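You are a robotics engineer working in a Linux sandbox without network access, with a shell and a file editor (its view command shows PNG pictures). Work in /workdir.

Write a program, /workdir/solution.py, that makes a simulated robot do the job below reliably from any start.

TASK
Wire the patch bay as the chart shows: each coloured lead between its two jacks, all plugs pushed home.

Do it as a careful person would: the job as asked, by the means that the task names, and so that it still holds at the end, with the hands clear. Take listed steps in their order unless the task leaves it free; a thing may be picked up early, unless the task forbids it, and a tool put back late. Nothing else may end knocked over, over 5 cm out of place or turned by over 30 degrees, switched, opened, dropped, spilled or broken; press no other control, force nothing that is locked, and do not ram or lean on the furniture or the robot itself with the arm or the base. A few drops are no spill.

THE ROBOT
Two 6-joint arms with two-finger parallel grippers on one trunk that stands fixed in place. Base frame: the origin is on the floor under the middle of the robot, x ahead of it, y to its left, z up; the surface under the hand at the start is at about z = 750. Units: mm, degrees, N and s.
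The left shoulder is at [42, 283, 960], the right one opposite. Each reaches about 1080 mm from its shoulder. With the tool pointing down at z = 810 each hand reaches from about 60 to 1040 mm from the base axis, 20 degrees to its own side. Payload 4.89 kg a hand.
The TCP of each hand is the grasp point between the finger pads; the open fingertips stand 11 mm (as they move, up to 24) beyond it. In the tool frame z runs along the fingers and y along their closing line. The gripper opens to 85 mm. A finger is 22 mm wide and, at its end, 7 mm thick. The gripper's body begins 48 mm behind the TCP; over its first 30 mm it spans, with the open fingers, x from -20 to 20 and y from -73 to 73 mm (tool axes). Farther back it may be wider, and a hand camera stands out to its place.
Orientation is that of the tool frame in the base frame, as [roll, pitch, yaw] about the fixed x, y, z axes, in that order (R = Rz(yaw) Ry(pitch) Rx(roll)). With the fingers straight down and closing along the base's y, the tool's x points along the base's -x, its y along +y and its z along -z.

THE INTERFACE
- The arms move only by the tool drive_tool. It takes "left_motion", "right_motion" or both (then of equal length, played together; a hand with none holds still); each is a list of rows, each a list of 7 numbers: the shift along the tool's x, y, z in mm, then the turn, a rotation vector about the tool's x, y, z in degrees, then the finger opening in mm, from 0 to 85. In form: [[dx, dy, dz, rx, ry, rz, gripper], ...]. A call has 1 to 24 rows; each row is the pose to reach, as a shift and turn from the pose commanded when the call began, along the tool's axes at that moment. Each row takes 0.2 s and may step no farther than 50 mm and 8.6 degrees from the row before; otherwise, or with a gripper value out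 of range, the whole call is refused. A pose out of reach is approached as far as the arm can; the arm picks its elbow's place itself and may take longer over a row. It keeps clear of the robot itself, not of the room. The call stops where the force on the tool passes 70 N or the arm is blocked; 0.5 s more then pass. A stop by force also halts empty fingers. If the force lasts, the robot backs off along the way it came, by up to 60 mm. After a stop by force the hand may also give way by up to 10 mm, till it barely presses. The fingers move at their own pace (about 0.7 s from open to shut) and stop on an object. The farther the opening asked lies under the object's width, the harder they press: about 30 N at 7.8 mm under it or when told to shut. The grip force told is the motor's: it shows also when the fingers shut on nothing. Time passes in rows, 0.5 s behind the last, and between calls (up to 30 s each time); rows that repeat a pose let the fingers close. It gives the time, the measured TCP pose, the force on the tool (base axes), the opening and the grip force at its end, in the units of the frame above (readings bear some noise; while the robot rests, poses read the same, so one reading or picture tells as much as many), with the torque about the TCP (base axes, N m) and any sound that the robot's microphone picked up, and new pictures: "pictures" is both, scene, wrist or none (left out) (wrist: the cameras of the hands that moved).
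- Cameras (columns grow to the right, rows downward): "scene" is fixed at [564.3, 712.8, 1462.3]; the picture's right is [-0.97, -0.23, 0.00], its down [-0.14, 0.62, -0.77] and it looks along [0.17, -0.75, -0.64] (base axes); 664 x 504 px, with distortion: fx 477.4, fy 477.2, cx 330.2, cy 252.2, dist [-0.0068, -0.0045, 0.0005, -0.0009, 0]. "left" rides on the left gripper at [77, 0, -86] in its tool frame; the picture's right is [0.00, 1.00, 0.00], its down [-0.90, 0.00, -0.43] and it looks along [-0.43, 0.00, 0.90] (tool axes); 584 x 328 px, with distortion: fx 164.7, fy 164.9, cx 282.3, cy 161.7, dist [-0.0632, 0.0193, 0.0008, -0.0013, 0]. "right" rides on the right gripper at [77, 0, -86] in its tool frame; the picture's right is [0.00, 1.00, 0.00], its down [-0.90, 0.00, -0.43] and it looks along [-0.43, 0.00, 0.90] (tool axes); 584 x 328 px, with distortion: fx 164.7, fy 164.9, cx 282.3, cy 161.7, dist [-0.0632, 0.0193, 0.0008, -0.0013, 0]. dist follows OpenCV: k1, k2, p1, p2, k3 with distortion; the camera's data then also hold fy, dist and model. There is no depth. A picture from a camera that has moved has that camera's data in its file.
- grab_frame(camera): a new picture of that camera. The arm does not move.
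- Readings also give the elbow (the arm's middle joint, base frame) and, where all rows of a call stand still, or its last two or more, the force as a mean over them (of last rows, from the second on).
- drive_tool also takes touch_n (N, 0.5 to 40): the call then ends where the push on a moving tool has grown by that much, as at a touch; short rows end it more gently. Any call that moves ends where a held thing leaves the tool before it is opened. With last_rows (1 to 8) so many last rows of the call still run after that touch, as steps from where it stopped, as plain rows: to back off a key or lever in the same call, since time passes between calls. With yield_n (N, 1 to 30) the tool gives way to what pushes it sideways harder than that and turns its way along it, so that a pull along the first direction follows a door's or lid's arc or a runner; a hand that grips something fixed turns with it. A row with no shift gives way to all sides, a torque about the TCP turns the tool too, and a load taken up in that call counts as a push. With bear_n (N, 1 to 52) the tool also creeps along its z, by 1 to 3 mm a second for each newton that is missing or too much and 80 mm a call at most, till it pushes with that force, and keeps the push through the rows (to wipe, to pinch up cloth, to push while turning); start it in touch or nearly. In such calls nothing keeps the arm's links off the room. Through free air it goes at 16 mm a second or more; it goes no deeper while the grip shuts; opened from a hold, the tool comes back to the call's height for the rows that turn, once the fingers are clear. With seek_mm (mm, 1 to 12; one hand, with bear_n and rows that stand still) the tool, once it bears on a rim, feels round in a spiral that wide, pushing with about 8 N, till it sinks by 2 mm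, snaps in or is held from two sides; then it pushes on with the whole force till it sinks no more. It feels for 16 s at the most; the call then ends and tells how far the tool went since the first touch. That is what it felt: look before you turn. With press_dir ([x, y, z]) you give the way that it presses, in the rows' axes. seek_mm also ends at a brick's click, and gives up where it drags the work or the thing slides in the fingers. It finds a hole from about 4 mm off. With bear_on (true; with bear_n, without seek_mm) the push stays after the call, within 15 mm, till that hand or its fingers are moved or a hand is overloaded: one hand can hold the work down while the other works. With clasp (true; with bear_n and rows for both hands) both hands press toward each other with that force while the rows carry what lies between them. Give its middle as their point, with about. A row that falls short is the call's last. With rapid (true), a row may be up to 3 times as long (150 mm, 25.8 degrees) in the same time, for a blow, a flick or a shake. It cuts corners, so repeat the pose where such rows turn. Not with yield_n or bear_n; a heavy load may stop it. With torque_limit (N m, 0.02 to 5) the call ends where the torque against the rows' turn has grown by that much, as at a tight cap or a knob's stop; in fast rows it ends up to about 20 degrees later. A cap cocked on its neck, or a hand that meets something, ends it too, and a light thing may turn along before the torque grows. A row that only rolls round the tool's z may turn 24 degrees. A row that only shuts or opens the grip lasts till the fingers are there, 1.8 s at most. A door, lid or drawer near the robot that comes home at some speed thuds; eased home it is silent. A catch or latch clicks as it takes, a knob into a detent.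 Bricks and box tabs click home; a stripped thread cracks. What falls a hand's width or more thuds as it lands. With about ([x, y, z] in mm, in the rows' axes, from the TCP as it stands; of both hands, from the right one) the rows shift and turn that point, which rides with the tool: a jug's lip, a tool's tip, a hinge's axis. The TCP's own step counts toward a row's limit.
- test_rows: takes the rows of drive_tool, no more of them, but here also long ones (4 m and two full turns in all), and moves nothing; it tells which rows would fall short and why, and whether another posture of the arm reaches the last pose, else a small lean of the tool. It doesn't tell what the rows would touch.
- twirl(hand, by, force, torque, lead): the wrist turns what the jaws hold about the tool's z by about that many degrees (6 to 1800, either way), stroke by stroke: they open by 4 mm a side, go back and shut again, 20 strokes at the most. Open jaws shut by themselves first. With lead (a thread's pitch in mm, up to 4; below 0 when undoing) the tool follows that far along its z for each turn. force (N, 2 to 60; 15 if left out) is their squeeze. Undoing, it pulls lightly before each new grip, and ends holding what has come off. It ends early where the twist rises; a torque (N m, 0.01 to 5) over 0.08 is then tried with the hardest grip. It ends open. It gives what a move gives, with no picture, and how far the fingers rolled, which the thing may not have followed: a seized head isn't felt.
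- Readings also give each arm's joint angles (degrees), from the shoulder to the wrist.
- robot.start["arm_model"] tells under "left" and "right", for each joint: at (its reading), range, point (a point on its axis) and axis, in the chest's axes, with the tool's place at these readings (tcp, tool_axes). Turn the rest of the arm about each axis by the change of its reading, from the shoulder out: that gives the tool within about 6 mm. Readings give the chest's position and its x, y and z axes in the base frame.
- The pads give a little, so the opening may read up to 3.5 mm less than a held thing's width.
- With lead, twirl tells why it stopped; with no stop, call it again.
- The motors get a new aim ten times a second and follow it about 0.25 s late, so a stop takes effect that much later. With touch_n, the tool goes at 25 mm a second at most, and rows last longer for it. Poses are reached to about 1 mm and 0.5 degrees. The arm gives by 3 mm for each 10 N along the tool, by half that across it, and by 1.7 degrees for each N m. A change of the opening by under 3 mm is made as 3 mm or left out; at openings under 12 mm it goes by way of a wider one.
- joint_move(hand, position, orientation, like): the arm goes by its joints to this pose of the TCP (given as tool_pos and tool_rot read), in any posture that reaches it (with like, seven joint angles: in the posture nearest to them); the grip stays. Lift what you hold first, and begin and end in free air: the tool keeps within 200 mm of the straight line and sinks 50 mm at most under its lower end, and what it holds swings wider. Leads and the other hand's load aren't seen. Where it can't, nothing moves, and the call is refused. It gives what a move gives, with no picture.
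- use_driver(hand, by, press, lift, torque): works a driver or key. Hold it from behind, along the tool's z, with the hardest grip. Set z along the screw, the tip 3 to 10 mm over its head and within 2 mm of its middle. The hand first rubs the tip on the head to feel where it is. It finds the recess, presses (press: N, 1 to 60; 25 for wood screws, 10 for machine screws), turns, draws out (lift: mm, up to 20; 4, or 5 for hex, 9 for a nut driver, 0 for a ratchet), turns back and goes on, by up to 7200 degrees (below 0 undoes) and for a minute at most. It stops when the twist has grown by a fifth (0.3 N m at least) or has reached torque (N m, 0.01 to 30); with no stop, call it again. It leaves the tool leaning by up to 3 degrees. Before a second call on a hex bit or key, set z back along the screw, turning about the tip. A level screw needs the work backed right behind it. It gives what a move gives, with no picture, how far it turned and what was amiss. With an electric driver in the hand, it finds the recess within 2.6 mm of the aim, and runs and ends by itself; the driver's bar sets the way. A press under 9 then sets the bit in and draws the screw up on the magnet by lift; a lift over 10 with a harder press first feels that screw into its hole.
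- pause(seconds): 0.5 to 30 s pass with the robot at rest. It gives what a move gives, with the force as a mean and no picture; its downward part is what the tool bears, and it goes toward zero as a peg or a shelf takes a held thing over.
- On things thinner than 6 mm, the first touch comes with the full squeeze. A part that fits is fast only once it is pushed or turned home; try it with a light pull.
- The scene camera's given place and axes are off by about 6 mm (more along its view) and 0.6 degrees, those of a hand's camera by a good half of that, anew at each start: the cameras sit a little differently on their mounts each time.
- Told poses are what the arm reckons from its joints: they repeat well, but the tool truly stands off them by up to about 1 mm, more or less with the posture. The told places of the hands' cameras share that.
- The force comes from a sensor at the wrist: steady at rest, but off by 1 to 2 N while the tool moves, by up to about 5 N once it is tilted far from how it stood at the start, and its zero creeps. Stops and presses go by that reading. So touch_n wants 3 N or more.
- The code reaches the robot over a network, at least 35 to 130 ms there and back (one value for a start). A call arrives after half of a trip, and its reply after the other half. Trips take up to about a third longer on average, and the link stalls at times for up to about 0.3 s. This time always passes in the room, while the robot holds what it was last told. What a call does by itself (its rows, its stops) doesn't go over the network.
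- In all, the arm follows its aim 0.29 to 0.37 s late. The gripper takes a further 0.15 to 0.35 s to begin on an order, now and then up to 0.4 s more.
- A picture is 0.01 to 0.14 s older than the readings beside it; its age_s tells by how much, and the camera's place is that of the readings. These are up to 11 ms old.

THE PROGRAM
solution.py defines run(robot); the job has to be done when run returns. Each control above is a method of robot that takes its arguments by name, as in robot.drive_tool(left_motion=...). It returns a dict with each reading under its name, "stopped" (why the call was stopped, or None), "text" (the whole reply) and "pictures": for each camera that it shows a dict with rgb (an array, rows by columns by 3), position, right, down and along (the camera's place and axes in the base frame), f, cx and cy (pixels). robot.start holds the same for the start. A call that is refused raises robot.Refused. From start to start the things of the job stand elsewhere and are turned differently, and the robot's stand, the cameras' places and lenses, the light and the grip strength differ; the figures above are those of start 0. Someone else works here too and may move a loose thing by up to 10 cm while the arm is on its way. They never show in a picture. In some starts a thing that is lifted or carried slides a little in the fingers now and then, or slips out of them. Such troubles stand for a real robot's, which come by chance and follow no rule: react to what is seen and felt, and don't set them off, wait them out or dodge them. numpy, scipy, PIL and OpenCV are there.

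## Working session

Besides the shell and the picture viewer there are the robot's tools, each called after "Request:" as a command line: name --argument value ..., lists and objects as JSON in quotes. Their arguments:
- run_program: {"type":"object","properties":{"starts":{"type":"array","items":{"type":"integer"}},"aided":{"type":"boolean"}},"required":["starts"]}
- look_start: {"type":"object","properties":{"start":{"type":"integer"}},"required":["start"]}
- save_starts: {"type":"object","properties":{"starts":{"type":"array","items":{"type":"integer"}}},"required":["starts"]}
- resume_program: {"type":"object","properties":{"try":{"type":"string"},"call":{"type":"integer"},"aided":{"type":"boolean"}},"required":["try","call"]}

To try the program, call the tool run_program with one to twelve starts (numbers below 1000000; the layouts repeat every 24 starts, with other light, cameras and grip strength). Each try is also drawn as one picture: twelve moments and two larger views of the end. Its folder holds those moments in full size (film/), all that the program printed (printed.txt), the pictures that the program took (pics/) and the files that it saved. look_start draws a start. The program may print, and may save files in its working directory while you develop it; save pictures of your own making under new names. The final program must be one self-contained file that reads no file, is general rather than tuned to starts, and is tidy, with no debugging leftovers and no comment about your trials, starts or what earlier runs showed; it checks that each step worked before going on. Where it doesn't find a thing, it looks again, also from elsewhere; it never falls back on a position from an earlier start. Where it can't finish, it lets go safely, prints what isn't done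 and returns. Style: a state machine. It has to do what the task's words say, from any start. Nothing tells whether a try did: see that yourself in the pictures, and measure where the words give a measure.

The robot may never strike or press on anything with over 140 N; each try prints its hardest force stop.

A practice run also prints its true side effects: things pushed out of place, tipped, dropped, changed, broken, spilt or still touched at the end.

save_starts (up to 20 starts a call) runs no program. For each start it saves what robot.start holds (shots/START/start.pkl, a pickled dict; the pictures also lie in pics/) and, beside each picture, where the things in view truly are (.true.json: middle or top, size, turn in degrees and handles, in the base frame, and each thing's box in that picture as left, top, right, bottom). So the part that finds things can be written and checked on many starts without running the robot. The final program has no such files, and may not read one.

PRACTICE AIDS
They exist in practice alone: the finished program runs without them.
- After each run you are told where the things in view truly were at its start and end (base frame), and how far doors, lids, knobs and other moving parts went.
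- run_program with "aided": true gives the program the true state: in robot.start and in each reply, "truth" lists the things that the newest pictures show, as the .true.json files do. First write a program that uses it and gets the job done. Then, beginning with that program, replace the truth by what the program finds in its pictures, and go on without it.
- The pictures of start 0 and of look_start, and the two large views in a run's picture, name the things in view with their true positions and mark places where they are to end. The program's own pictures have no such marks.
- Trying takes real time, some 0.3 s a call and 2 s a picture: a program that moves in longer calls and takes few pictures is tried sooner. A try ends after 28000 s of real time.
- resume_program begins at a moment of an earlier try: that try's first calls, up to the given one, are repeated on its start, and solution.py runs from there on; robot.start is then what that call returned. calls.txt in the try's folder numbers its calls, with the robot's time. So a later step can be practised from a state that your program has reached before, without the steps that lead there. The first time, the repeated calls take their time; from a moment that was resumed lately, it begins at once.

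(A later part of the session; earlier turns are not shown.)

```bash
cd /workdir && mkdir -p bak/r024 && cp parts/* bak/r024/ && wc -l parts/* && cat build.py && cat parts/a_base.py parts/b_hand.py
```

```text
   206 parts/a_base.py
    82 parts/b_hand.py
   161 parts/c_view.py
   233 parts/d_room.py
   333 parts/e_leads.py
   165 parts/f_arm.py
   338 parts/g_space.py
   379 parts/h_plan.py
   107 parts/i_seat.py
   220 parts/j_work.py
   509 parts/k_job.py
  2733 total
import glob,sys,re
parts=[open(f).read() for f in sorted(glob.glob('/workdir/parts/*.py'))]
text=''.join(parts)
if 'final' in sys.argv:
    text=''.join(l for l in text.splitlines(True) if not l.rstrip().endswith('#D'))
else:
    text+=open('/workdir/devhead.py').read()
    for extra in sys.argv[1:]: text+='\n'+open(extra).read()
compile(text,'solution.py','exec')
open('/workdir/solution.py','w').write(text); print(len(text.splitlines()),'lines')
"""Wire the patch bay as its chart shows."""
import collections
import contextlib
import copy
import dataclasses
import functools
import itertools

import cv2
import numpy as np
from scipy import ndimage, optimize, sparse
from scipy.sparse import csgraph
from scipy.spatial import ConvexHull, cKDTree
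from scipy.spatial.transform import Rotation

# ---------------------------------------------------------------- parts (mm)

UP = np.array([0.0, 0.0, 1.0])
TABLE_Z = 750.0
BAY_HEIGHT, BAY_HALF = 52.0, np.array([178.0, 68.0])
COLUMNS, PITCH, ROW_GAP = 8, 40.0, 64.0
OUT, IN = 0, 1
JACKS = list(itertools.product((OUT, IN), range(COLUMNS)))
BARREL_R, BARREL_HALF, SHAFT, CONE = 7.0, 16.0, 30.0, 12.0
TIP = BARREL_HALF + SHAFT
CORD_R, CORD_LENGTH = 2.5, 248.0
LEG, LEG_GAP, ARCH_HEIGHT = 146.0, 40.0, 170.0
PANEL_Z = TABLE_Z + BAY_HEIGHT
CHART_WIDTH, CHART_LENGTH, CHART_LEAN = 420.0, 300.0, 30.0
CHART_PITCH, CHART_ROWS = 43.8, (221.0, 152.0)
CAMERA_AT = np.array([77.0, 0.0, -86.0])
CAMERA_TILT = 25.4
FAR = 99.0


class Setback(Exception):
    """A step did not work; the lead is looked at afresh."""


class Snag(Setback):
    """A cord holds the hand back."""


# ------------------------------------------------------------------ geometry

def unit(v):
    v = np.asarray(v, float)
    return v / np.maximum(np.linalg.norm(v, axis=-1, keepdims=True), 1e-12)


def dot(a, b):
    return np.sum(a * b, axis=-1)


def flat(v):
    return np.asarray(v, float) * [1.0, 1.0, 0.0]


def heading(degrees):
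    a = np.radians(degrees)
    return np.stack([np.cos(a), np.sin(a), np.zeros_like(a)], -1)


def bearing(v):
    return np.degrees(np.arctan2(v[..., 1], v[..., 0]))


def wrap(degrees, low=-180.0):
    return (degrees - low) % 360.0 + low


def angle_between(a, b):
    return np.degrees(np.arccos(np.clip(dot(unit(a), unit(b)), -1.0, 1.0)))


def spin(vector_degrees):
    return Rotation.from_rotvec(vector_degrees, degrees=True).as_matrix()


def spin_of(matrix):
    return Rotation.from_matrix(matrix).as_rotvec(degrees=True)


def swing(a, b):
    """The least rotation that turns one direction into another."""
    return spin(unit(np.cross(a, b)) * angle_between(a, b)[..., None])


def frame(z, x):
    """Axes (as columns) with the given z and an x as near as possible to the given one."""
    z, x = np.broadcast_arrays(unit(z), np.asarray(x, float))
    x = unit(x - z * dot(x, z)[..., None])
    return np.stack([x, np.cross(z, x), z], -1)


def segment_distance(points, a, b):
    d = b - a
    t = np.clip(dot(points - a, d) / np.maximum(dot(d, d), 1e-9), 0.0, 1.0)
    return np.linalg.norm(points - a - t[..., None] * d, axis=-1)


def turned(R, vectors):
    return np.einsum("...ij,...j->...i", R, vectors)


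def ramp(v, low, high):
    return np.clip((v - low) / (high - low), 0.0, 1.0)


class Box:
    def __init__(self, centre, axes, half):
        self.centre, self.axes, self.half = np.asarray(centre, float), axes, np.asarray(half, float)

    def distance(self, points):
        q = np.abs((points - self.centre) @ self.axes) - self.half
        beyond = np.maximum(q, 0.0)
        deepest = np.maximum(np.maximum(q[..., 0], q[..., 1]), q[..., 2])
        return np.sqrt(np.einsum("...i,...i->...", beyond, beyond)) + np.minimum(deepest, 0.0)

    def rim(self, spacing):
        """Points round the edge of the face that the box's third axis points to."""
        corners = self.half * np.array([[-1, -1, 1], [1, -1, 1], [1, 1, 1], [-1, 1, 1], [-1, -1, 1]])
        sides = [np.linspace(a, b, int(np.linalg.norm(b - a) / spacing), endpoint=False)
                 for a, b in zip(corners, corners[1:])]
        return self.centre + np.concatenate(sides) @ self.axes.T


# ---------------------------------------------------------------- kinematics

class Kinematics:
    """Closed-form kinematics of one arm with its elbow up, from the robot's own arm model."""

    def __init__(self, start, hand):
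        model = start["arm_model"][hand]
        chest = np.array(start["chest axes"], float).T
        origin = np.array(start["chest position"], float)
        self.used = [i for i, axis in enumerate(model["axis"]) if np.linalg.norm(axis) > 0.5]
        self.at = np.array(model["at"], float)[self.used]
        self.limits = np.array(model["range"], float)[self.used]
        point = np.array(model["point"], float)[self.used] @ chest.T + origin
        axis = unit(np.array(model["axis"], float)[self.used] @ chest.T)
        tcp = chest @ model["tcp"] + origin
        tool = chest @ np.array(model["tool_axes"], float).T
        self.base = point[0]
        pitch = unit(flat(axis[1]))
        ahead = np.cross(pitch, UP)
        self.upper = np.hypot((point[2] - point[1]) @ ahead, point[2][2] - point[1][2])
        self.fore = np.hypot((point[3] - point[2]) @ ahead, point[3][2] - point[2][2])
        self.hand_length = abs((tcp - point[4]) @ tool[:, 2])
        wrist = tcp - self.hand_length * tool[:, 2]
        self.offset = (wrist - self.base) @ pitch
        self.wrist_link = np.linalg.norm(wrist - point[4])
        self.link_sign = np.sign(np.cross(tool[:, 2], pitch) @ (wrist - point[4]))
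        self.signs = np.sign([axis[0] @ UP, axis[1] @ pitch, axis[2] @ pitch, axis[3] @ pitch,
                              axis[4] @ np.cross(pitch, tool[:, 2]), axis[5] @ tool[:, 2]])
        self.zero = self._angles(tcp, tool)[0]

    def _angles(self, p, R):
        """Geometric joint angles, spare reach and the places of elbow, both wrist knuckles and wrist."""
        z = R[..., 2]
        wrist = p - self.hand_length * z
        w = wrist - self.base
        span = np.maximum(np.hypot(w[..., 0], w[..., 1]), abs(self.offset) + 1.0)
        swing = bearing(w) - np.degrees(np.arcsin(self.offset / span))
        ahead = heading(swing)
        pitch = np.cross(UP, ahead)
        link = unit(np.cross(z, pitch)) * self.link_sign
        knuckle = wrist - self.wrist_link * link
        r, h = dot(knuckle - self.base, ahead), knuckle[..., 2] - self.base[2]
        d = np.hypot(r, h)
        bend = np.arccos(np.clip((d * d - self.upper ** 2 - self.fore ** 2)
                                 / (2 * self.upper * self.fore), -1.0, 1.0))
        lift = np.arctan2(r, h) - np.arctan2(self.fore * np.sin(bend), self.upper + self.fore * np.cos(bend))
        nod = np.arctan2(dot(link, ahead), link[..., 2]) - lift - bend
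        roll = np.degrees(np.arctan2(dot(R[..., 0], np.cross(z, link)), dot(R[..., 0], link)))
        angles = np.stack([swing, np.degrees(lift), np.degrees(bend), np.degrees(nod),
                           angle_between(z, pitch), roll], -1)
        elbow = self.base + self.upper * (np.sin(lift)[..., None] * ahead + np.cos(lift)[..., None] * UP)
        joints = np.stack([elbow, knuckle - self.offset * pitch, knuckle, wrist], -2)
        return angles, self.upper + self.fore - d, joints

    def solve(self, p, R):
        """Joint readings, the room left to the nearest limit (below 0: out of reach) and joint places."""
        angles, spare, joints = self._angles(np.asarray(p, float), R)
        q = wrap(self.at + self.signs * (angles - self.zero), self.limits.mean(1) - 180.0)
        room = np.minimum(q - self.limits[:, 0], self.limits[:, 1] - q).min(-1) - 2.0
        upright = np.minimum(angles[..., 4], 180.0 - angles[..., 4]) - 18.0
        return q, np.minimum(np.minimum(room, upright), spare - 6.0), joints

    def pose(self, q):
        """TCP and tool axes at the given joint readings."""
        swing, lift, bend, nod, side, roll = np.moveaxis(self.zero + self.signs * (q - self.at), -1, 0)
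        ahead = heading(swing)
        pitch = np.cross(UP, ahead)

        def leaning(degrees):
            a = np.radians(degrees)[..., None]
            return np.sin(a) * ahead + np.cos(a) * UP

        s, r = np.radians(side)[..., None], np.radians(roll)[..., None]
        link = leaning(lift + bend + nod)
        z = np.cos(s) * pitch + np.sin(s) * np.cross(pitch, link) * self.link_sign
        p = (self.base + self.upper * leaning(lift) + self.fore * leaning(lift + bend) + self.offset * pitch
             + self.wrist_link * link + self.hand_length * z)
        return p, frame(z, np.cos(r) * link + np.sin(r) * np.cross(z, link))


# ---------------------------------------------------------- shape of the hand

def fingertip_reach(opening):
    """How far the fingertips stand beyond the TCP."""
    return np.sqrt(57.5 ** 2 - (opening / 2 - 5.7) ** 2) - 33.2


def hand_parts(opening):
    """Convex parts of the hand in tool axes, each as eight corners."""
    h, tip = opening / 2, fingertip_reach(opening)
    crank = np.radians(-7.0 + 52.0 * (1 - opening / 85))
    knee = np.array([30.6 + 31.5 * np.cos(crank), -83.5 + 31.5 * np.sin(crank)])

    def slab(x_low, y_low, z_low, x_high, y_high, z_high):
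        return np.array([[sx * x, y, z] for x, ys, z in ((x_low, y_low, z_low), (x_high, y_high, z_high))
                         for sx in (-1, 1) for y in ys])

    finger = [slab(11, (h, h + 8), tip, 11, (h, h + 11), tip - 32),
              slab(11, (h, h + 11), tip - 32, 13.5, (h, h + 31), tip - 47),
              slab(19.5, (h + 1, h + 15), tip - 38, 19.5, (6, 20), -80),
              slab(13.5, (h + 18, h + 32), tip - 47, 12, (knee[0] - 8, knee[0] + 7), knee[1]),
              slab(14, (20, knee[0] + 7), knee[1], 14, (20, 40), -92)]
    palm = [slab(20, (-38, 38), -64, 34, (-38, 38), -82), slab(34, (-38, 38), -82, 38, (-38, 38), -142)]
    return finger + [part * [1, -1, 1] for part in finger] + palm


def camera_body():
    """The hand camera's housing and its stalk, in tool axes."""
    axes = spin([0.0, -CAMERA_TILT, 0.0])
    housing = [CAMERA_AT + axes @ [x, y, z] for z in (3, -28) for x in (-22, 22) for y in (-22, 22)]
    stalk = [[x + dx, y, z] for x, z in ((80, -112), (36, -135)) for dx in (-10, 10) for y in (-10, 10)]
    return [np.array(housing), np.array(stalk, float)]


class HandShape:
    """Distances to the hand in tool axes. The gap between the fingers counts as part of it."""
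    LOW, HIGH, STEP, NEAR = np.array([-80.0, -104.0, -190.0]), np.array([150.0, 104.0, 64.0]), 2.0, 36.0

    def __init__(self, opening):
        gap = [[x, y, z] for x in (-11, 11) for y in (-opening / 2, opening / 2) for z in (fingertip_reach(opening), -64)]
        self.gap = Box([0.0, 0.0, -22.0], np.eye(3), [14.0, opening / 2 + 3.0, 44.0])
        parts = hand_parts(opening) + camera_body()
        self.corners = np.unique(np.concatenate(parts).round(1), axis=0)
        self.field = np.full(self._cell(self.HIGH) + 1, FAR, np.float32)
        for part in parts + [np.array(gap, float)]:
            low = np.maximum(self._cell(part.min(0) - self.NEAR), 1)
            high = np.minimum(self._cell(part.max(0) + self.NEAR), np.array(self.field.shape) - 1)
            x, y, z = (self.LOW[k] + self.STEP * np.arange(low[k], high[k], dtype=np.float32) for k in range(3))
            planes = np.unique(ConvexHull(part).equations.round(4), axis=0)
            faces = functools.reduce(np.maximum, (a * x[:, None, None] + b * y[:, None] + c * z + d for a, b, c, d in planes))
            beyond = [np.maximum(np.maximum(part[:, k].min() - v, v - part[:, k].max()), 0.0) for k, v in enumerate((x, y, z))]
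            bounds = np.sqrt(beyond[0][:, None, None] ** 2 + beyond[1][:, None] ** 2 + beyond[2] ** 2)
            block = self.field[low[0]:high[0], low[1]:high[1], low[2]:high[2]]
            np.minimum(block, np.where(bounds > 0, np.maximum(faces, bounds), faces), out=block)

    def _cell(self, points):
        return np.rint((points - self.LOW) / self.STEP).astype(np.int32)

    def between_fingers(self, points):
        return np.all(np.abs(points - self.gap.centre) < self.gap.half, axis=-1)

    def distance(self, points):
        cell = np.clip(self._cell(points), 0, np.array(self.field.shape, np.int32) - 1)
        return self.field[cell[..., 0], cell[..., 1], cell[..., 2]]


hand_shape = functools.lru_cache(maxsize=None)(HandShape)


def arm_links(base, joints, p, R):
    """The arm's links as (one end, other end, radius, number of balls that fill it)."""
    elbow, outer, inner, wrist = np.moveaxis(joints, -2, 0)
    side, z = unit(inner - outer), R[..., 2]
    return [(base + 138 * side, elbow + 138 * side, 60.0, 5), (elbow, elbow + 160 * side, 62.0, 3),
            (elbow - 15 * side, outer - 20 * side, 50.0, 8), (outer - 30 * side, inner, 48.0, 4),
            (inner + 30 * unit(inner - wrist), wrist, 48.0, 4), (wrist - 30 * z, p - 150 * z, 45.0, 4)]


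def link_balls(links):
    centres = [a + (b - a) * t for a, b, _, count in links for t in np.linspace(0, 1, count)]
    return np.stack(centres, -2), np.concatenate([[radius] * count for _, _, radius, count in links])
```

```bash
cd /workdir && cat parts/k_job.py
```

```text
# -------------------------------------------------------------------- the job

class Job:
    """The state machine. Each state does one step, checks it and returns the next state."""
    SETBACKS_A_ROUND, ROUNDS, MOVES_A_LEAD, SHIFTS_A_LEAD = 8, 2, 3, 3

    def __init__(self, robot):
        self.work = Work(robot)
        self.space, self.arms = self.work.space, self.work.arms
        self.wiring = {}
        self.colour = self.options = self.jack = self.lean = None
        self.grasp = self.hold = self.carried = None
        self.views, self.fumbles = [], 0
        self.setbacks, self.moves, self.shifts, self.misses = (collections.Counter() for _ in range(4))
        self.leans, self.standing = collections.defaultdict(list), set()
        self.searched, self.urgent, self.inspections, self.bay_sure = set(), [], 0, True

    def run(self):
        state = self.survey
        while state is not None:
            note("STATE", getattr(state, "func", state).__name__, self.colour)  #D
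            try:
                state = state()
            except Exception as setback:
                note("SETBACK", setback if isinstance(setback, Setback) else "BUG " + _tb.format_exc())  #D
                self.setbacks[self.colour] += 1
                if self.setbacks[self.colour] >= 2 * self.ROUNDS * self.SETBACKS_A_ROUND:
                    state = self.finish
                else:
                    state = self.shake_off if isinstance(setback, Snag) and self.grasp is None else self.recover

    def open_jacks(self, colour):
        return [jack for jack in self.wiring[colour] if jack not in self.space.seated]

    def unstarted(self):
        return [colour for colour in self.wiring if not self.space.jacks_of(colour)]

    # .................................................................. survey

    def survey(self):
        """Finds the bay and the chart, and reads the chart twice alike."""
        readings = []
        for view in self.work.sweep():
            self.work.find_fixtures(view)
            reading = self.space.chart and self.space.chart.read(view)
            if reading and reading in readings and self.space.bay:
                self.wiring = reading
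                note(reading)  #D
                return self.calibrate
            readings.append(reading)
        raise Setback("the bay or the chart could not be made out")

    def calibrate(self):
        """Calibrates each hand's camera that can see the bay."""
        done = []
        for arm in 2 * self.arms[::-1]:
            if arm not in done:
                self.work.find_fixtures(self.work.overview())
                with contextlib.suppress(Setback):
                    self.work.calibrate(arm)
                    done.append(arm)
                    self.work.align_scene(self.work.overview())
                note("   calibrated", [a.name for a in done])  #D
        if not done:
            self.wiring = {}
            raise Setback("the bay could not be looked at")
        return self.choose_lead

    # ............................................................ the order

    def column(self, colour, row=OUT):
        return dict(self.wiring[colour])[row]

    def waits(self, colour):
        """Whether a lead's second plug has to wait; only a lead that runs to the left is out of the way when wired."""
        return self.column(colour, IN) >= self.column(colour)

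    def turn(self, colour):
        """The back row is filled first, from left to right; then the waiting plugs are taken from right to left."""
        order = (1, -self.column(colour)) if colour in self.standing and self.waits(colour) else (0, self.column(colour))
        return self.setbacks[colour] // self.SETBACKS_A_ROUND, colour not in self.urgent[-1:], order

    def to_the_right(self, colour):
        return {other: jacks for other, jacks in self.wiring.items() if self.column(other) > self.column(colour)}

    def waiting_spot(self, colour):
        """Where a lead's second plug waits: between the rows, and further left if another lead will end in front of it."""
        bay, column = self.space.bay, self.column(colour)
        crossed = any(self.column(other, IN) <= column for other in self.to_the_right(colour))
        return bay.jack((OUT, column)) + bay.axes @ [-22.0 if crossed else -8.0, -37.0, 0.0]

    def doubted(self):
        return [colour for colour, plug in self.space.loose.items() if not plug.score and colour not in self.searched]

    def choose_lead(self):
        space = self.space
        view = self.work.overview()
        moved = self.work.find_fixtures(view)
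        self.work.sense_leads([view], self.unstarted())
        if moved or not self.bay_sure:
            self.bay_sure, views = True, self.work.view_bay(3)
            self.work.locate_bay(views)
            self.work.track_bay(views)
            self.work.align_scene(view)
            self.searched.clear()
        self.work.sense_standing([view], self.searched)
        waiting = [colour for colour in self.wiring if self.open_jacks(colour) and self.turn(colour)[0] < self.ROUNDS]
        if not waiting or any(arm.heard("pop") for arm in self.arms):
            return self.inspect
        self.colour = colour = self.doubted()[-1] if self.doubted() else min(waiting, key=self.turn)
        self.options = Options(space, colour, min(self.wiring[colour]), self.leans[colour])
        if not space.jacks_of(colour):
            return self.find_lead
        if self.misses[colour] >= 3 and self.may_unplug():
            return self.unplug
        return self.take_second if colour in self.standing and not self.doubted() else self.check_second

    # ..................................................... a lead on the table

    def study(self, colour):
        """Looks at a lead on the table, and at its neighbours, from three sides."""
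        self.views = []
        near = Outlook((170.0, 210.0, 270.0), (42.0, 56.0, 70.0, 84.0))
        for outlook in (Outlook((230.0, 280.0, 340.0), (58.0, 70.0, 84.0)), near, near):
            lead = self.space.lying[colour]
            self.views.append(self.work.look_at(lead.beads[:, :3], outlook, self.views))
            self.work.sense_leads(self.views, self.unstarted(), lead.middle)
            if colour not in self.space.lying:
                raise Setback(f"the {colour} lead is not where it was")

    def find_lead(self):
        space, colour, sweep = self.space, self.colour, self.work.sweep()
        while colour not in space.lying and (view := next(sweep, None)):
            self.work.sense_leads([view], self.unstarted())
        if colour in space.lying and space.lying[colour].middle[2] < PANEL_Z - 10.0:
            self.study(colour)
        else:
            self.views = self.work.sense_fallen(colour)
        if colour not in space.lying:
            raise Setback(f"the {colour} lead is nowhere to be seen")
        if space.under_chart(colour):
            raise Setback(f"the {colour} lead is caught under the chart")
        return self.plan_lead

    def plan_lead(self):
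        """Wires the lead from where it lies, unless it had better be laid elsewhere first."""
        space, colour, options = self.space, self.colour, self.options
        lead, plans = space.lying[colour], [(BLOCKED, None)]
        for arm, plug in itertools.product(self.arms, lead.plugs):
            clutter = space.clutter(colour).plus([beside(lead.beads, plug.centre, plug.axis, TIP, 60.0)])
            plans += [(grasp.cost + options.best(arm, grasp.slant, grasp.side)[0], grasp)
                      for grasp in wiring_grasps(space, arm, plug, lead.rest(plug), clutter)]
        cost, grasp = min(plans, key=lambda plan: plan[0])
        note("  direct", round(cost, 1), "least", round(options.least(), 1), len(lead.plugs), "plugs", grasp and (grasp.arm.name, grasp.slant, round(grasp.cost, 1), round(grasp.side), options.best(grasp.arm, grasp.slant, grasp.side)))  #D
        if grasp is None or cost > options.least() + 7.0 and self.moves[colour] < self.MOVES_A_LEAD:
            move_cost, *move = plan_move(space, colour, options)
            note("  move", round(move_cost, 1))  #D
            if move_cost < cost and move_cost < BLOCKED and self.moves[colour] < 3 * self.MOVES_A_LEAD:
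                return functools.partial(self.move_lead, colour, *move)
        return functools.partial(self.take_first, grasp) if grasp else self.clear_neighbour

    def clear_neighbour(self):
        """Lays the lead that is most in the way somewhere else."""
        tree = cKDTree(self.space.lying[self.colour].beads[:, :3])
        nearness = {colour: np.sum(tree.query(lead.beads[:, :3])[0] < 45.0) for colour, lead in self.space.lying.items()}
        for colour in sorted(nearness, key=nearness.get, reverse=True):
            if colour != self.colour and nearness[colour] and self.moves[colour] < 2 * self.MOVES_A_LEAD:
                self.study(colour)
                cost, *move = plan_move(self.space, colour)
                if cost < BLOCKED:
                    return functools.partial(self.move_lead, colour, *move)
        raise Setback("the lead cannot be taken hold of")

    def pinch(self, grasp, colour):
        """Goes in, with a last look on the way, and shuts the fingers."""
        arm, (p, R) = grasp.arm, grasp.pose()
        self.work.go(arm, backed_off(p, R), R)
        arm.grip(grasp.opening)
        view = self.work.look(arm)
        if grasp.plug:
            lying = grasp.plug.centre[2] < LYING_Z + 0.1
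            plug = refine_plug([view, *self.views], colour, grasp.plug, lying, 2.0) if self.views else grasp.plug
            (fit,), (shown,) = outline_fit(view, colour, plug.centre[None], plug.axis[None], 2.5, lying)
            note("   last look", (plug.centre - grasp.plug.centre).round(1), round(angle_between(plug.axis, grasp.plug.axis), 1), round(fit, 2), round(shown, 2), "|", against(plug, view, colour))  #D
            if self.views and shown > 0.5 and fit < 0.2 * shown or np.linalg.norm(plug.centre - grasp.plug.centre) > 7.0:
                raise Setback("the plug is not where it was")
            grasp = grasp.onto(plug)
            p, R = grasp.pose()
        elif view.sample(grasp.centre + 3.0 * sphere(20), view.mask(colour)).max() < 0.5:
            raise Setback("the cord is not where it was")
        self.grasp = grasp
        arm.tether = arm.p
        if grasp.centre[2] > PANEL_Z - 10.0 or self.space.jacks_of(colour):
            self.searched.clear()
        arm.creep([backed_off(p, R, share) for share in (0.85, 0.65, 0.45, 0.3, 0.15, 0.0)], [R] * 6, 8.0)
        arm.settle(p, R)
        arm.grip(SHUT)
        note("   width", arm.width, arm.reply[arm.name + "_grasp_force"], (arm.p - p).round(1), arm.force.round(1))  #D
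        low, high = (6.0 if grasp.behind else 10.0, 16.0) if grasp.plug else (1.2, 7.0)
        if not low < arm.width < high:
            raise Setback(f"the fingers stopped at {arm.width:.0f} mm")
        self.hold = Hold(grasp.slant, grasp.depth, grasp.behind)

    def pick_up(self, grasp, colour):
        self.pinch(grasp, colour)
        self.carried = colour
        del self.space.lying[colour]
        grasp.arm.line(grasp.arm.p + 30.0 * UP, step=8.0)

    def lay_down(self, bend, way):
        grasp, arm = self.grasp, self.grasp.arm
        places, axes = grasp.laying(bend, way, 20)
        self.work.go(arm, places[0], axes[0], grasp.load)
        self.work.look(arm)  #D
        arm.move(places[1:-1], axes[1:-1])
        arm.follow(*straight(arm.p, arm.R, places[-1], axes[-1], 4.0), touch_n=6.0)
        self.space.lying[self.carried] = Lead(beads(laid_out(bend, way), CORD_R))
        self.let_go(OPEN)

    def let_go(self, opening):
        arm = self.grasp.arm
        self.grasp = self.hold = self.carried = None
        self.fumbles = 0
        arm.grip(opening)
        arm.feel_along(*straight(arm.p, arm.R, backed_off(arm.p, arm.R), arm.R, 7.0))

    def move_lead(self, colour, grasp, bend, way):
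        note("  grasp", colour, grasp.arm.name, "plug" if grasp.plug else f"cord {grasp.length:.0f}", grasp.slant, grasp.mirrored, round(grasp.cost, 1), grasp.centre.round(), "to", bend.round(), round(bearing(way)))  #D
        self.moves[colour] += 1
        self.pick_up(grasp, colour)
        self.lay_down(bend, way)
        return self.find_lead

    def take_first(self, grasp):
        self.pick_up(grasp, self.colour)
        return self.bring_first

    def bring_first(self):
        """Turns the held plug upright in front of the bay, sees how the lead hangs, and lowers it to its jack.

        If the second plug hangs hidden against the held one, it is first set down beside the jack."""
        grasp, arm, bay = self.grasp, self.grasp.arm, self.space.bay
        self.jack, lean = min(self.wiring[self.colour]), self.options.best(arm, grasp.slant, grasp.side)[1]
        shifts = np.array(list(itertools.product((-70.0, 0.0, 70.0, 140.0), (-90.0, -130.0, -180.0, -240.0), (180.0, 210.0, 240.0))))
        p, R = self.hold.upright(bay.jack(self.jack) + shifts @ bay.axes.T, lean)
        cost = self.space.cost(arm, p, R, arm.span, self.space.clutter(strict=True), 16.0, grasp.load)
        self.work.go(arm, p[np.argmin(cost + np.linalg.norm(shifts, axis=1) / 300)], R, grasp.load)
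        arm.wait(1.0)
        held = self.hold.plug(arm)
        view = self.work.look(arm)
        note("   in hand", against(held, view, self.colour))  #D
        loose = hanging_plug(view, self.colour, held)
        if loose is None and self.setbacks[self.colour] < 2:
            raise Setback("the lead does not hang freely")
        rest = grasp.pose()[1] @ arm.R.T @ flat(loose.centre - held.centre) if loose else np.cross(grasp.inward, grasp.axis)
        drop = held.centre[2] - loose.centre[2] if loose else grasp.drop
        self.grasp = grasp = dataclasses.replace(grasp, rest=rest, drop=drop)
        cost, self.lean = self.options.best(arm, grasp.slant, grasp.side, drop)
        note("   side", round(grasp.side), round(cost, 1), self.jack, wrap(self.lean - bay.yaw).round())  #D
        if cost > self.options.least() + 20.0:
            raise Setback("the lead hangs the wrong way round")
        above = bay.jack(self.jack) + (0.0 if loose else HANG_GAP * heading(self.lean + grasp.side + 15.0))
        self.work.go(arm, *self.hold.upright(above + max(drop + HEADROOM, HOVER) * UP, self.lean), grasp.load)
        arm.wait(1.0)
        self.work.track_bay([self.work.look(arm)])
        arm.tether = arm.p
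        self.searched.clear()
        arm.creep(*straight(arm.p, arm.R, *self.hold.upright(above + SKIM * UP, self.lean), 5.0), 9.0)
        return self.seat_plug

    # ........................................................ plugs on the bay

    def seat_plug(self):
        arm, space, colour = self.grasp.arm, self.space, self.colour
        arm.creep(*straight(arm.p, arm.R, *self.hold.upright(space.bay.jack(self.jack) + SKIM * UP, self.lean), 5.0), 9.0)
        view = self.work.look(arm)
        note("   in hand", against(self.hold.plug(arm), view, colour))  #D
        self.work.track_bay([view])
        self.bay_sure = False
        Seating(arm, self.hold, space.bay.jack(self.jack), self.lean).run()
        self.bay_sure = True
        self.note_seated(self.jack, colour)
        if self.open_jacks(colour):
            space.loose[colour] = Plug(space.bay.jack(self.jack) + HANG_GAP * heading(self.lean + self.grasp.side) + TIP * UP, -UP, 0.0)
            self.leans[colour].append(self.lean)
        self.let_go(NARROW)
        self.work.look(arm)  #D
        return self.choose_lead

    def note_seated(self, jack, colour):
        self.space.seated[jack], self.space.sags[colour] = colour, Sag()
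        self.space.loose.pop(colour, None)
        self.misses[colour] = 0
        self.urgent = [other for other in self.urgent if other != colour]

    def locate_second(self):
        """Finds the loose plug of a lead whose other plug is home, and sees what has become of its neighbours."""
        space, colour = self.space, self.colour
        self.searched.add(colour)
        self.views = []
        while len(self.views) < 6:
            anchor, plug = space.ends(colour)
            ahead = (plug.centre - anchor.centre) @ space.bay.axes[:, 1] < 10.0 and len(self.views) < 4
            outlook = Outlook((125.0, 150.0, 180.0, 220.0, 280.0) if plug.score else (200.0, 240.0, 290.0), (36.0, 46.0, 56.0, 66.0),
                              50.0, 27.0, -space.bay.axes[:, 1] if ahead else None, anchor.centre)
            self.views.append(self.work.look_at(plug.at(np.array([-24.0, 0.0, 24.0])), outlook, self.views))
            self.work.track_bay(self.views)
            found = loose_plugs(self.views, colour, space.bay, anchor) if len(self.views) > 1 else []
            if found:
                note("     ", against(found[0], self.views[-1], colour))  #D
                steady = np.linalg.norm(found[0].centre - plug.centre) < 3.0 and angle_between(found[0].axis, plug.axis) < 10.0
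                space.loose[colour] = found[0]
                if steady and len(self.views) > 2 and found[0].score > 0.5:
                    self.work.sense_standing(self.views, self.searched)
                    show(self.views, space)  #D
                    return
        show(self.views, space)  #D
        self.misses[colour] += 1
        space.loose[colour].score = 0.0
        raise Setback("the loose plug was not found")

    def may_unplug(self):
        """Setting a lead down afresh takes the room on its right; without that room it is the last thing to try."""
        return self.turn(self.colour)[0] > 0 or not any(self.space.jacks_of(other) for other in self.to_the_right(self.colour))

    def remedy(self, then, fault=0.0):
        """The state that stands a badly placed loose plug better, judged by how the bay will be at its turn; or None."""
        space, colour = self.space, self.colour
        jack, spot = self.open_jacks(colour)[0], self.waiting_spot(colour)
        cost = wiring_cost(then, colour, jack) + fault + 6.0 * self.misses[colour]
        note("   placed", colour, ((space.loose[colour].centre - space.ends(colour)[0].centre) @ space.bay.axes).round(), "tilt", round(angle_between(space.loose[colour].axis, -UP)), "cost", round(cost), "fault", round(fault))  #D
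        if cost < 9.0 or self.shifts[colour] >= self.SHIFTS_A_LEAD * (1 + self.turn(colour)[0]):
            return None
        gain = cost - wiring_cost(then.shifted(colour, Plug(spot + TIP * UP, -UP)), colour, jack)
        effort, *plan = plan_second(space, colour, spot, (0.0, BY_NECK))
        note("   remedy gain", round(gain, 1), "effort", round(effort, 1), *(plan[0] and (plan[0].arm.name, plan[0].slant, plan[0].behind, round(plan[0].cost, 1), wrap(plan[2] - space.bay.yaw).round().astype(int).tolist()) or ()))  #D
        if gain > 20.0 and effort > 20.0 and self.may_unplug():
            return self.unplug
        return functools.partial(self.shift_second, spot, *plan) if effort < min(gain, 70.0) else None

    def check_second(self):
        """Looks for a loose plug that has just been set down, or that no longer shows where it stood.

        One that has to wait should stand upright, since a leaning one slides at a touch."""
        space, colour = self.space, self.colour
        self.locate_second()
        if self.waits(colour):
            tilt = angle_between(space.loose[colour].axis, -UP) - 14.0 * self.shifts[colour]
            remedy = self.remedy(space.wired(self.to_the_right(colour)), 10.0 * ramp(tilt, 12.0, 22.0))
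        else:
            remedy = self.remedy(space)
        if remedy is None:
            self.standing.add(colour)
        return remedy or self.choose_lead

    def take_second(self):
        """Takes the loose plug and skims it to its jack, unless it had better be shifted, or a neighbour go first."""
        space, colour = self.space, self.colour
        self.locate_second()
        if self.doubted():
            return self.choose_lead
        if remedy := self.remedy(space):
            return remedy
        self.jack = self.open_jacks(colour)[0]
        cost, grasp, tips, leans = plan_second(space, colour, space.bay.bottom(self.jack))
        note("  second plan", round(cost, 1), *(grasp and (grasp.arm.name, grasp.slant, round(grasp.cost, 1), grasp.opening, "leans", wrap(leans - space.bay.yaw).round().astype(int).tolist(), ((tips - space.bay.jack(space.jacks_of(colour)[0])) @ space.bay.axes)[:, :2].round().astype(int).tolist()) or ()))  #D
        for other in space.loose if cost > 14.0 else ():
            if 0 < abs(self.column(other) - self.column(colour)) <= 3 and other not in self.urgent and other in self.standing:
                later = wiring_cost(space.wired({other: self.wiring[other]}), colour, self.jack)
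                note("  after", other, round(later, 1))  #D
                if later < cost - 8.0 and wiring_cost(space, other, self.open_jacks(other)[0]) < cost - 4.0:
                    self.urgent = [*(lead for lead in self.urgent if lead != colour), colour, other]
                    return self.choose_lead
        self.misses[colour] += 1
        if cost > 70.0:
            raise Setback("the loose plug cannot be brought to its jack")
        self.skim(grasp, tips, leans)
        return self.seat_plug

    def skim(self, grasp, tips, leans):
        """Takes the loose plug, turns it upright and carries it along just above the panel."""
        self.pinch(grasp, self.colour)
        arm, plug, self.lean = grasp.arm, self.grasp.plug, leans[-1]
        self.space.loose[self.colour], self.space.sags[self.colour] = Plug(plug.centre, plug.axis, 0.0), Sag()
        arm.line(arm.p + self.grasp.lift, step=5.0)
        arm.forget("pop")
        places, axes = self.hold.upright(tips, leans)
        poses = [straight(*a, *b, 8.0, 5.0) for a, b in itertools.pairwise([(arm.p, arm.R), *zip(places, axes)])]
        arm.feel_along(*map(np.concatenate, zip(*poses)), undo=True)

    def shift_second(self, spot, grasp, tips, leans):
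        """Stands the loose plug on a better spot."""
        arm, colour = grasp.arm, self.colour
        self.shifts[colour] += 1
        self.skim(grasp, np.r_[tips, [spot + SKIM * UP]], np.r_[leans, leans[-1]])
        self.work.look(arm)  #D
        arm.follow(*straight(arm.p, arm.R, arm.p - (SKIM + 2.0) * UP, arm.R, 2.0), touch_n=TUG_N)
        self.space.loose[colour], self.misses[colour] = Plug(spot + TIP * UP, -UP, 0.0), 0
        self.let_go(NARROW)
        return self.choose_lead

    def unplug(self):
        """Draws the seated plug out again, so that the loose one hangs free and can be set down afresh."""
        space, colour = self.space, self.colour
        jack, lean = space.jacks_of(colour)[0], self.leans[colour][-1]
        plug, clutter = seated_plug(space.bay, jack), space.clutter(colour)
        self.misses[colour] = 0
        self.shifts[colour] += 1
        self.leans[colour].append(lean)
        rest = flat(space.loose[colour].centre - plug.centre)
        grasps = [grasp for arm in self.arms for grasp in wiring_grasps(space, arm, plug, rest, clutter) if grasp.cost < 25.0]
        if not grasps:
            raise Setback("the seated plug cannot be taken hold of")
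        grasp = min(grasps, key=lambda g: g.cost + angle_between(-g.inward, heading(lean)) / 10 + self.options.best(g.arm, g.slant, g.side)[0])
        note("  unplug grasp", grasp.arm.name, round(grasp.cost, 1), grasp.slant, round(grasp.side), round(wrap(bearing(-grasp.inward) - space.bay.yaw)))  #D
        arm, grasp.drop, self.views = grasp.arm, 1.5 * HANG_DROP, []
        self.pinch(grasp, colour)
        arm.line(arm.p + (SHAFT + SKIM) * UP, step=3.0)
        note("   pulled", arm.force.round(1), arm.width)  #D
        arm.forget("pop")
        if arm.width < 10.0:
            raise Setback("the plug did not come out")
        del space.seated[jack], space.loose[colour]
        self.standing.discard(colour)
        self.carried = colour
        arm.feel_along(*straight(arm.p, arm.R, arm.p + (grasp.drop + HEADROOM) * UP, arm.R, 8.0))
        return self.bring_first

    # ................................................................ the end

    def put_back(self):
        """Lays the carried lead in the clear; if that fails again and again, it is lowered where it is."""
        arm = self.grasp.arm
        self.fumbles += 1
        if self.fumbles > 3:
            self.carried = None
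            arm.follow(*straight(arm.p, arm.R, arm.p - (arm.p[2] - TABLE_Z - 30.0) * UP, arm.R, 5.0), touch_n=5.0)
            return
        tip = self.hold.plug(arm).at(TIP)
        if self.space.bay.box().distance(tip) < HOVER - 10.0 and tip[2] > PANEL_Z - SHAFT:
            arm.feel_along(*straight(arm.p, arm.R, arm.p + (PANEL_Z + HOVER - tip[2]) * UP, arm.R, 8.0))
        options = self.options if self.carried == self.colour and self.fumbles == 1 else None
        cost, bend, way = Places(self.space, self.carried, options).choose(self.grasp)
        if cost >= BLOCKED:
            raise Setback("there is no place to lay the lead")
        self.lay_down(bend, way)

    def shake_off(self):
        """Frees the fingers of a cord: they open wide and, the next time, turn; where there is no room, the hand steps aside."""
        arm = next(arm for arm in self.arms if arm.tether is not None)
        R = arm.R @ spin(UP * 50.0 * (-1) ** sum(self.setbacks.values()) * (arm.opening == WIDE))
        if self.space.cost(arm, arm.p, R, WIDE, self.space.clutter()) < BLOCKED:
            arm.grip(WIDE)
            arm.follow(*straight(arm.p, arm.R, arm.p, R), touch_n=TUG_N)
        else:
            aside = arm.p + 25.0 * unit(self.space.chance.normal(size=3) + UP)
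            arm.follow(*straight(arm.p, arm.R, aside, arm.R, 5.0), touch_n=TUG_N)
        return self.choose_lead

    def recover(self):
        """Puts down what the hand holds and draws back, so that the lead can be looked at afresh."""
        if self.carried and self.grasp.arm.width > 1.2:
            self.put_back()
        if self.grasp is not None:
            if self.colour in self.space.loose and self.grasp.arm.width > 1.2 and self.hold:
                held = self.hold.plug(self.grasp.arm)
                self.space.loose[self.colour] = Plug(held.centre, held.axis, 0.0)
            self.let_go(OPEN)
        if self.wiring:
            return self.choose_lead
        return self.survey if self.setbacks[None] < 3 else self.finish

    def inspect(self):
        """Sees that each plug stands in its jack. One that does not show there is taken up again, as is the least clear after a pop."""
        space, popped = self.space, sum(arm.forget("pop") for arm in self.arms)
        self.inspections += not popped
        if self.inspections > 2:
            return self.finish
        scores = self.work.judge_seated()
        for rank, jack in enumerate(sorted(scores, key=scores.get)):
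            if scores[jack] < (0.5 if rank < popped else 0.15):
                colour = space.seated.pop(jack)
                space.loose.pop(colour, None)
                self.standing.discard(colour)
                if space.jacks_of(colour):
                    space.loose[colour] = Plug(space.bay.jack(jack) + TIP * UP, -UP, 0.0)
                    self.standing.add(colour)
                self.searched.clear()
        return self.choose_lead if any(self.open_jacks(colour) for colour in self.wiring) else self.finish

    def finish(self):
        for arm in self.arms:
            try:
                self.work.park(arm)
            except Setback as setback:
                print(f"The {arm.name} arm is not drawn back: {setback}")
        if not self.wiring:
            print("Not done: the bay or the chart could not be made out, so no lead is wired.")
        for colour in self.wiring:
            for row, column in self.open_jacks(colour):
                print(f"Not done: the {colour} plug in {('OUT', 'IN')[row]} jack {column + 1}.")
        return None


def run(robot):
    watch(robot)  #D
    Job(robot).run()
```

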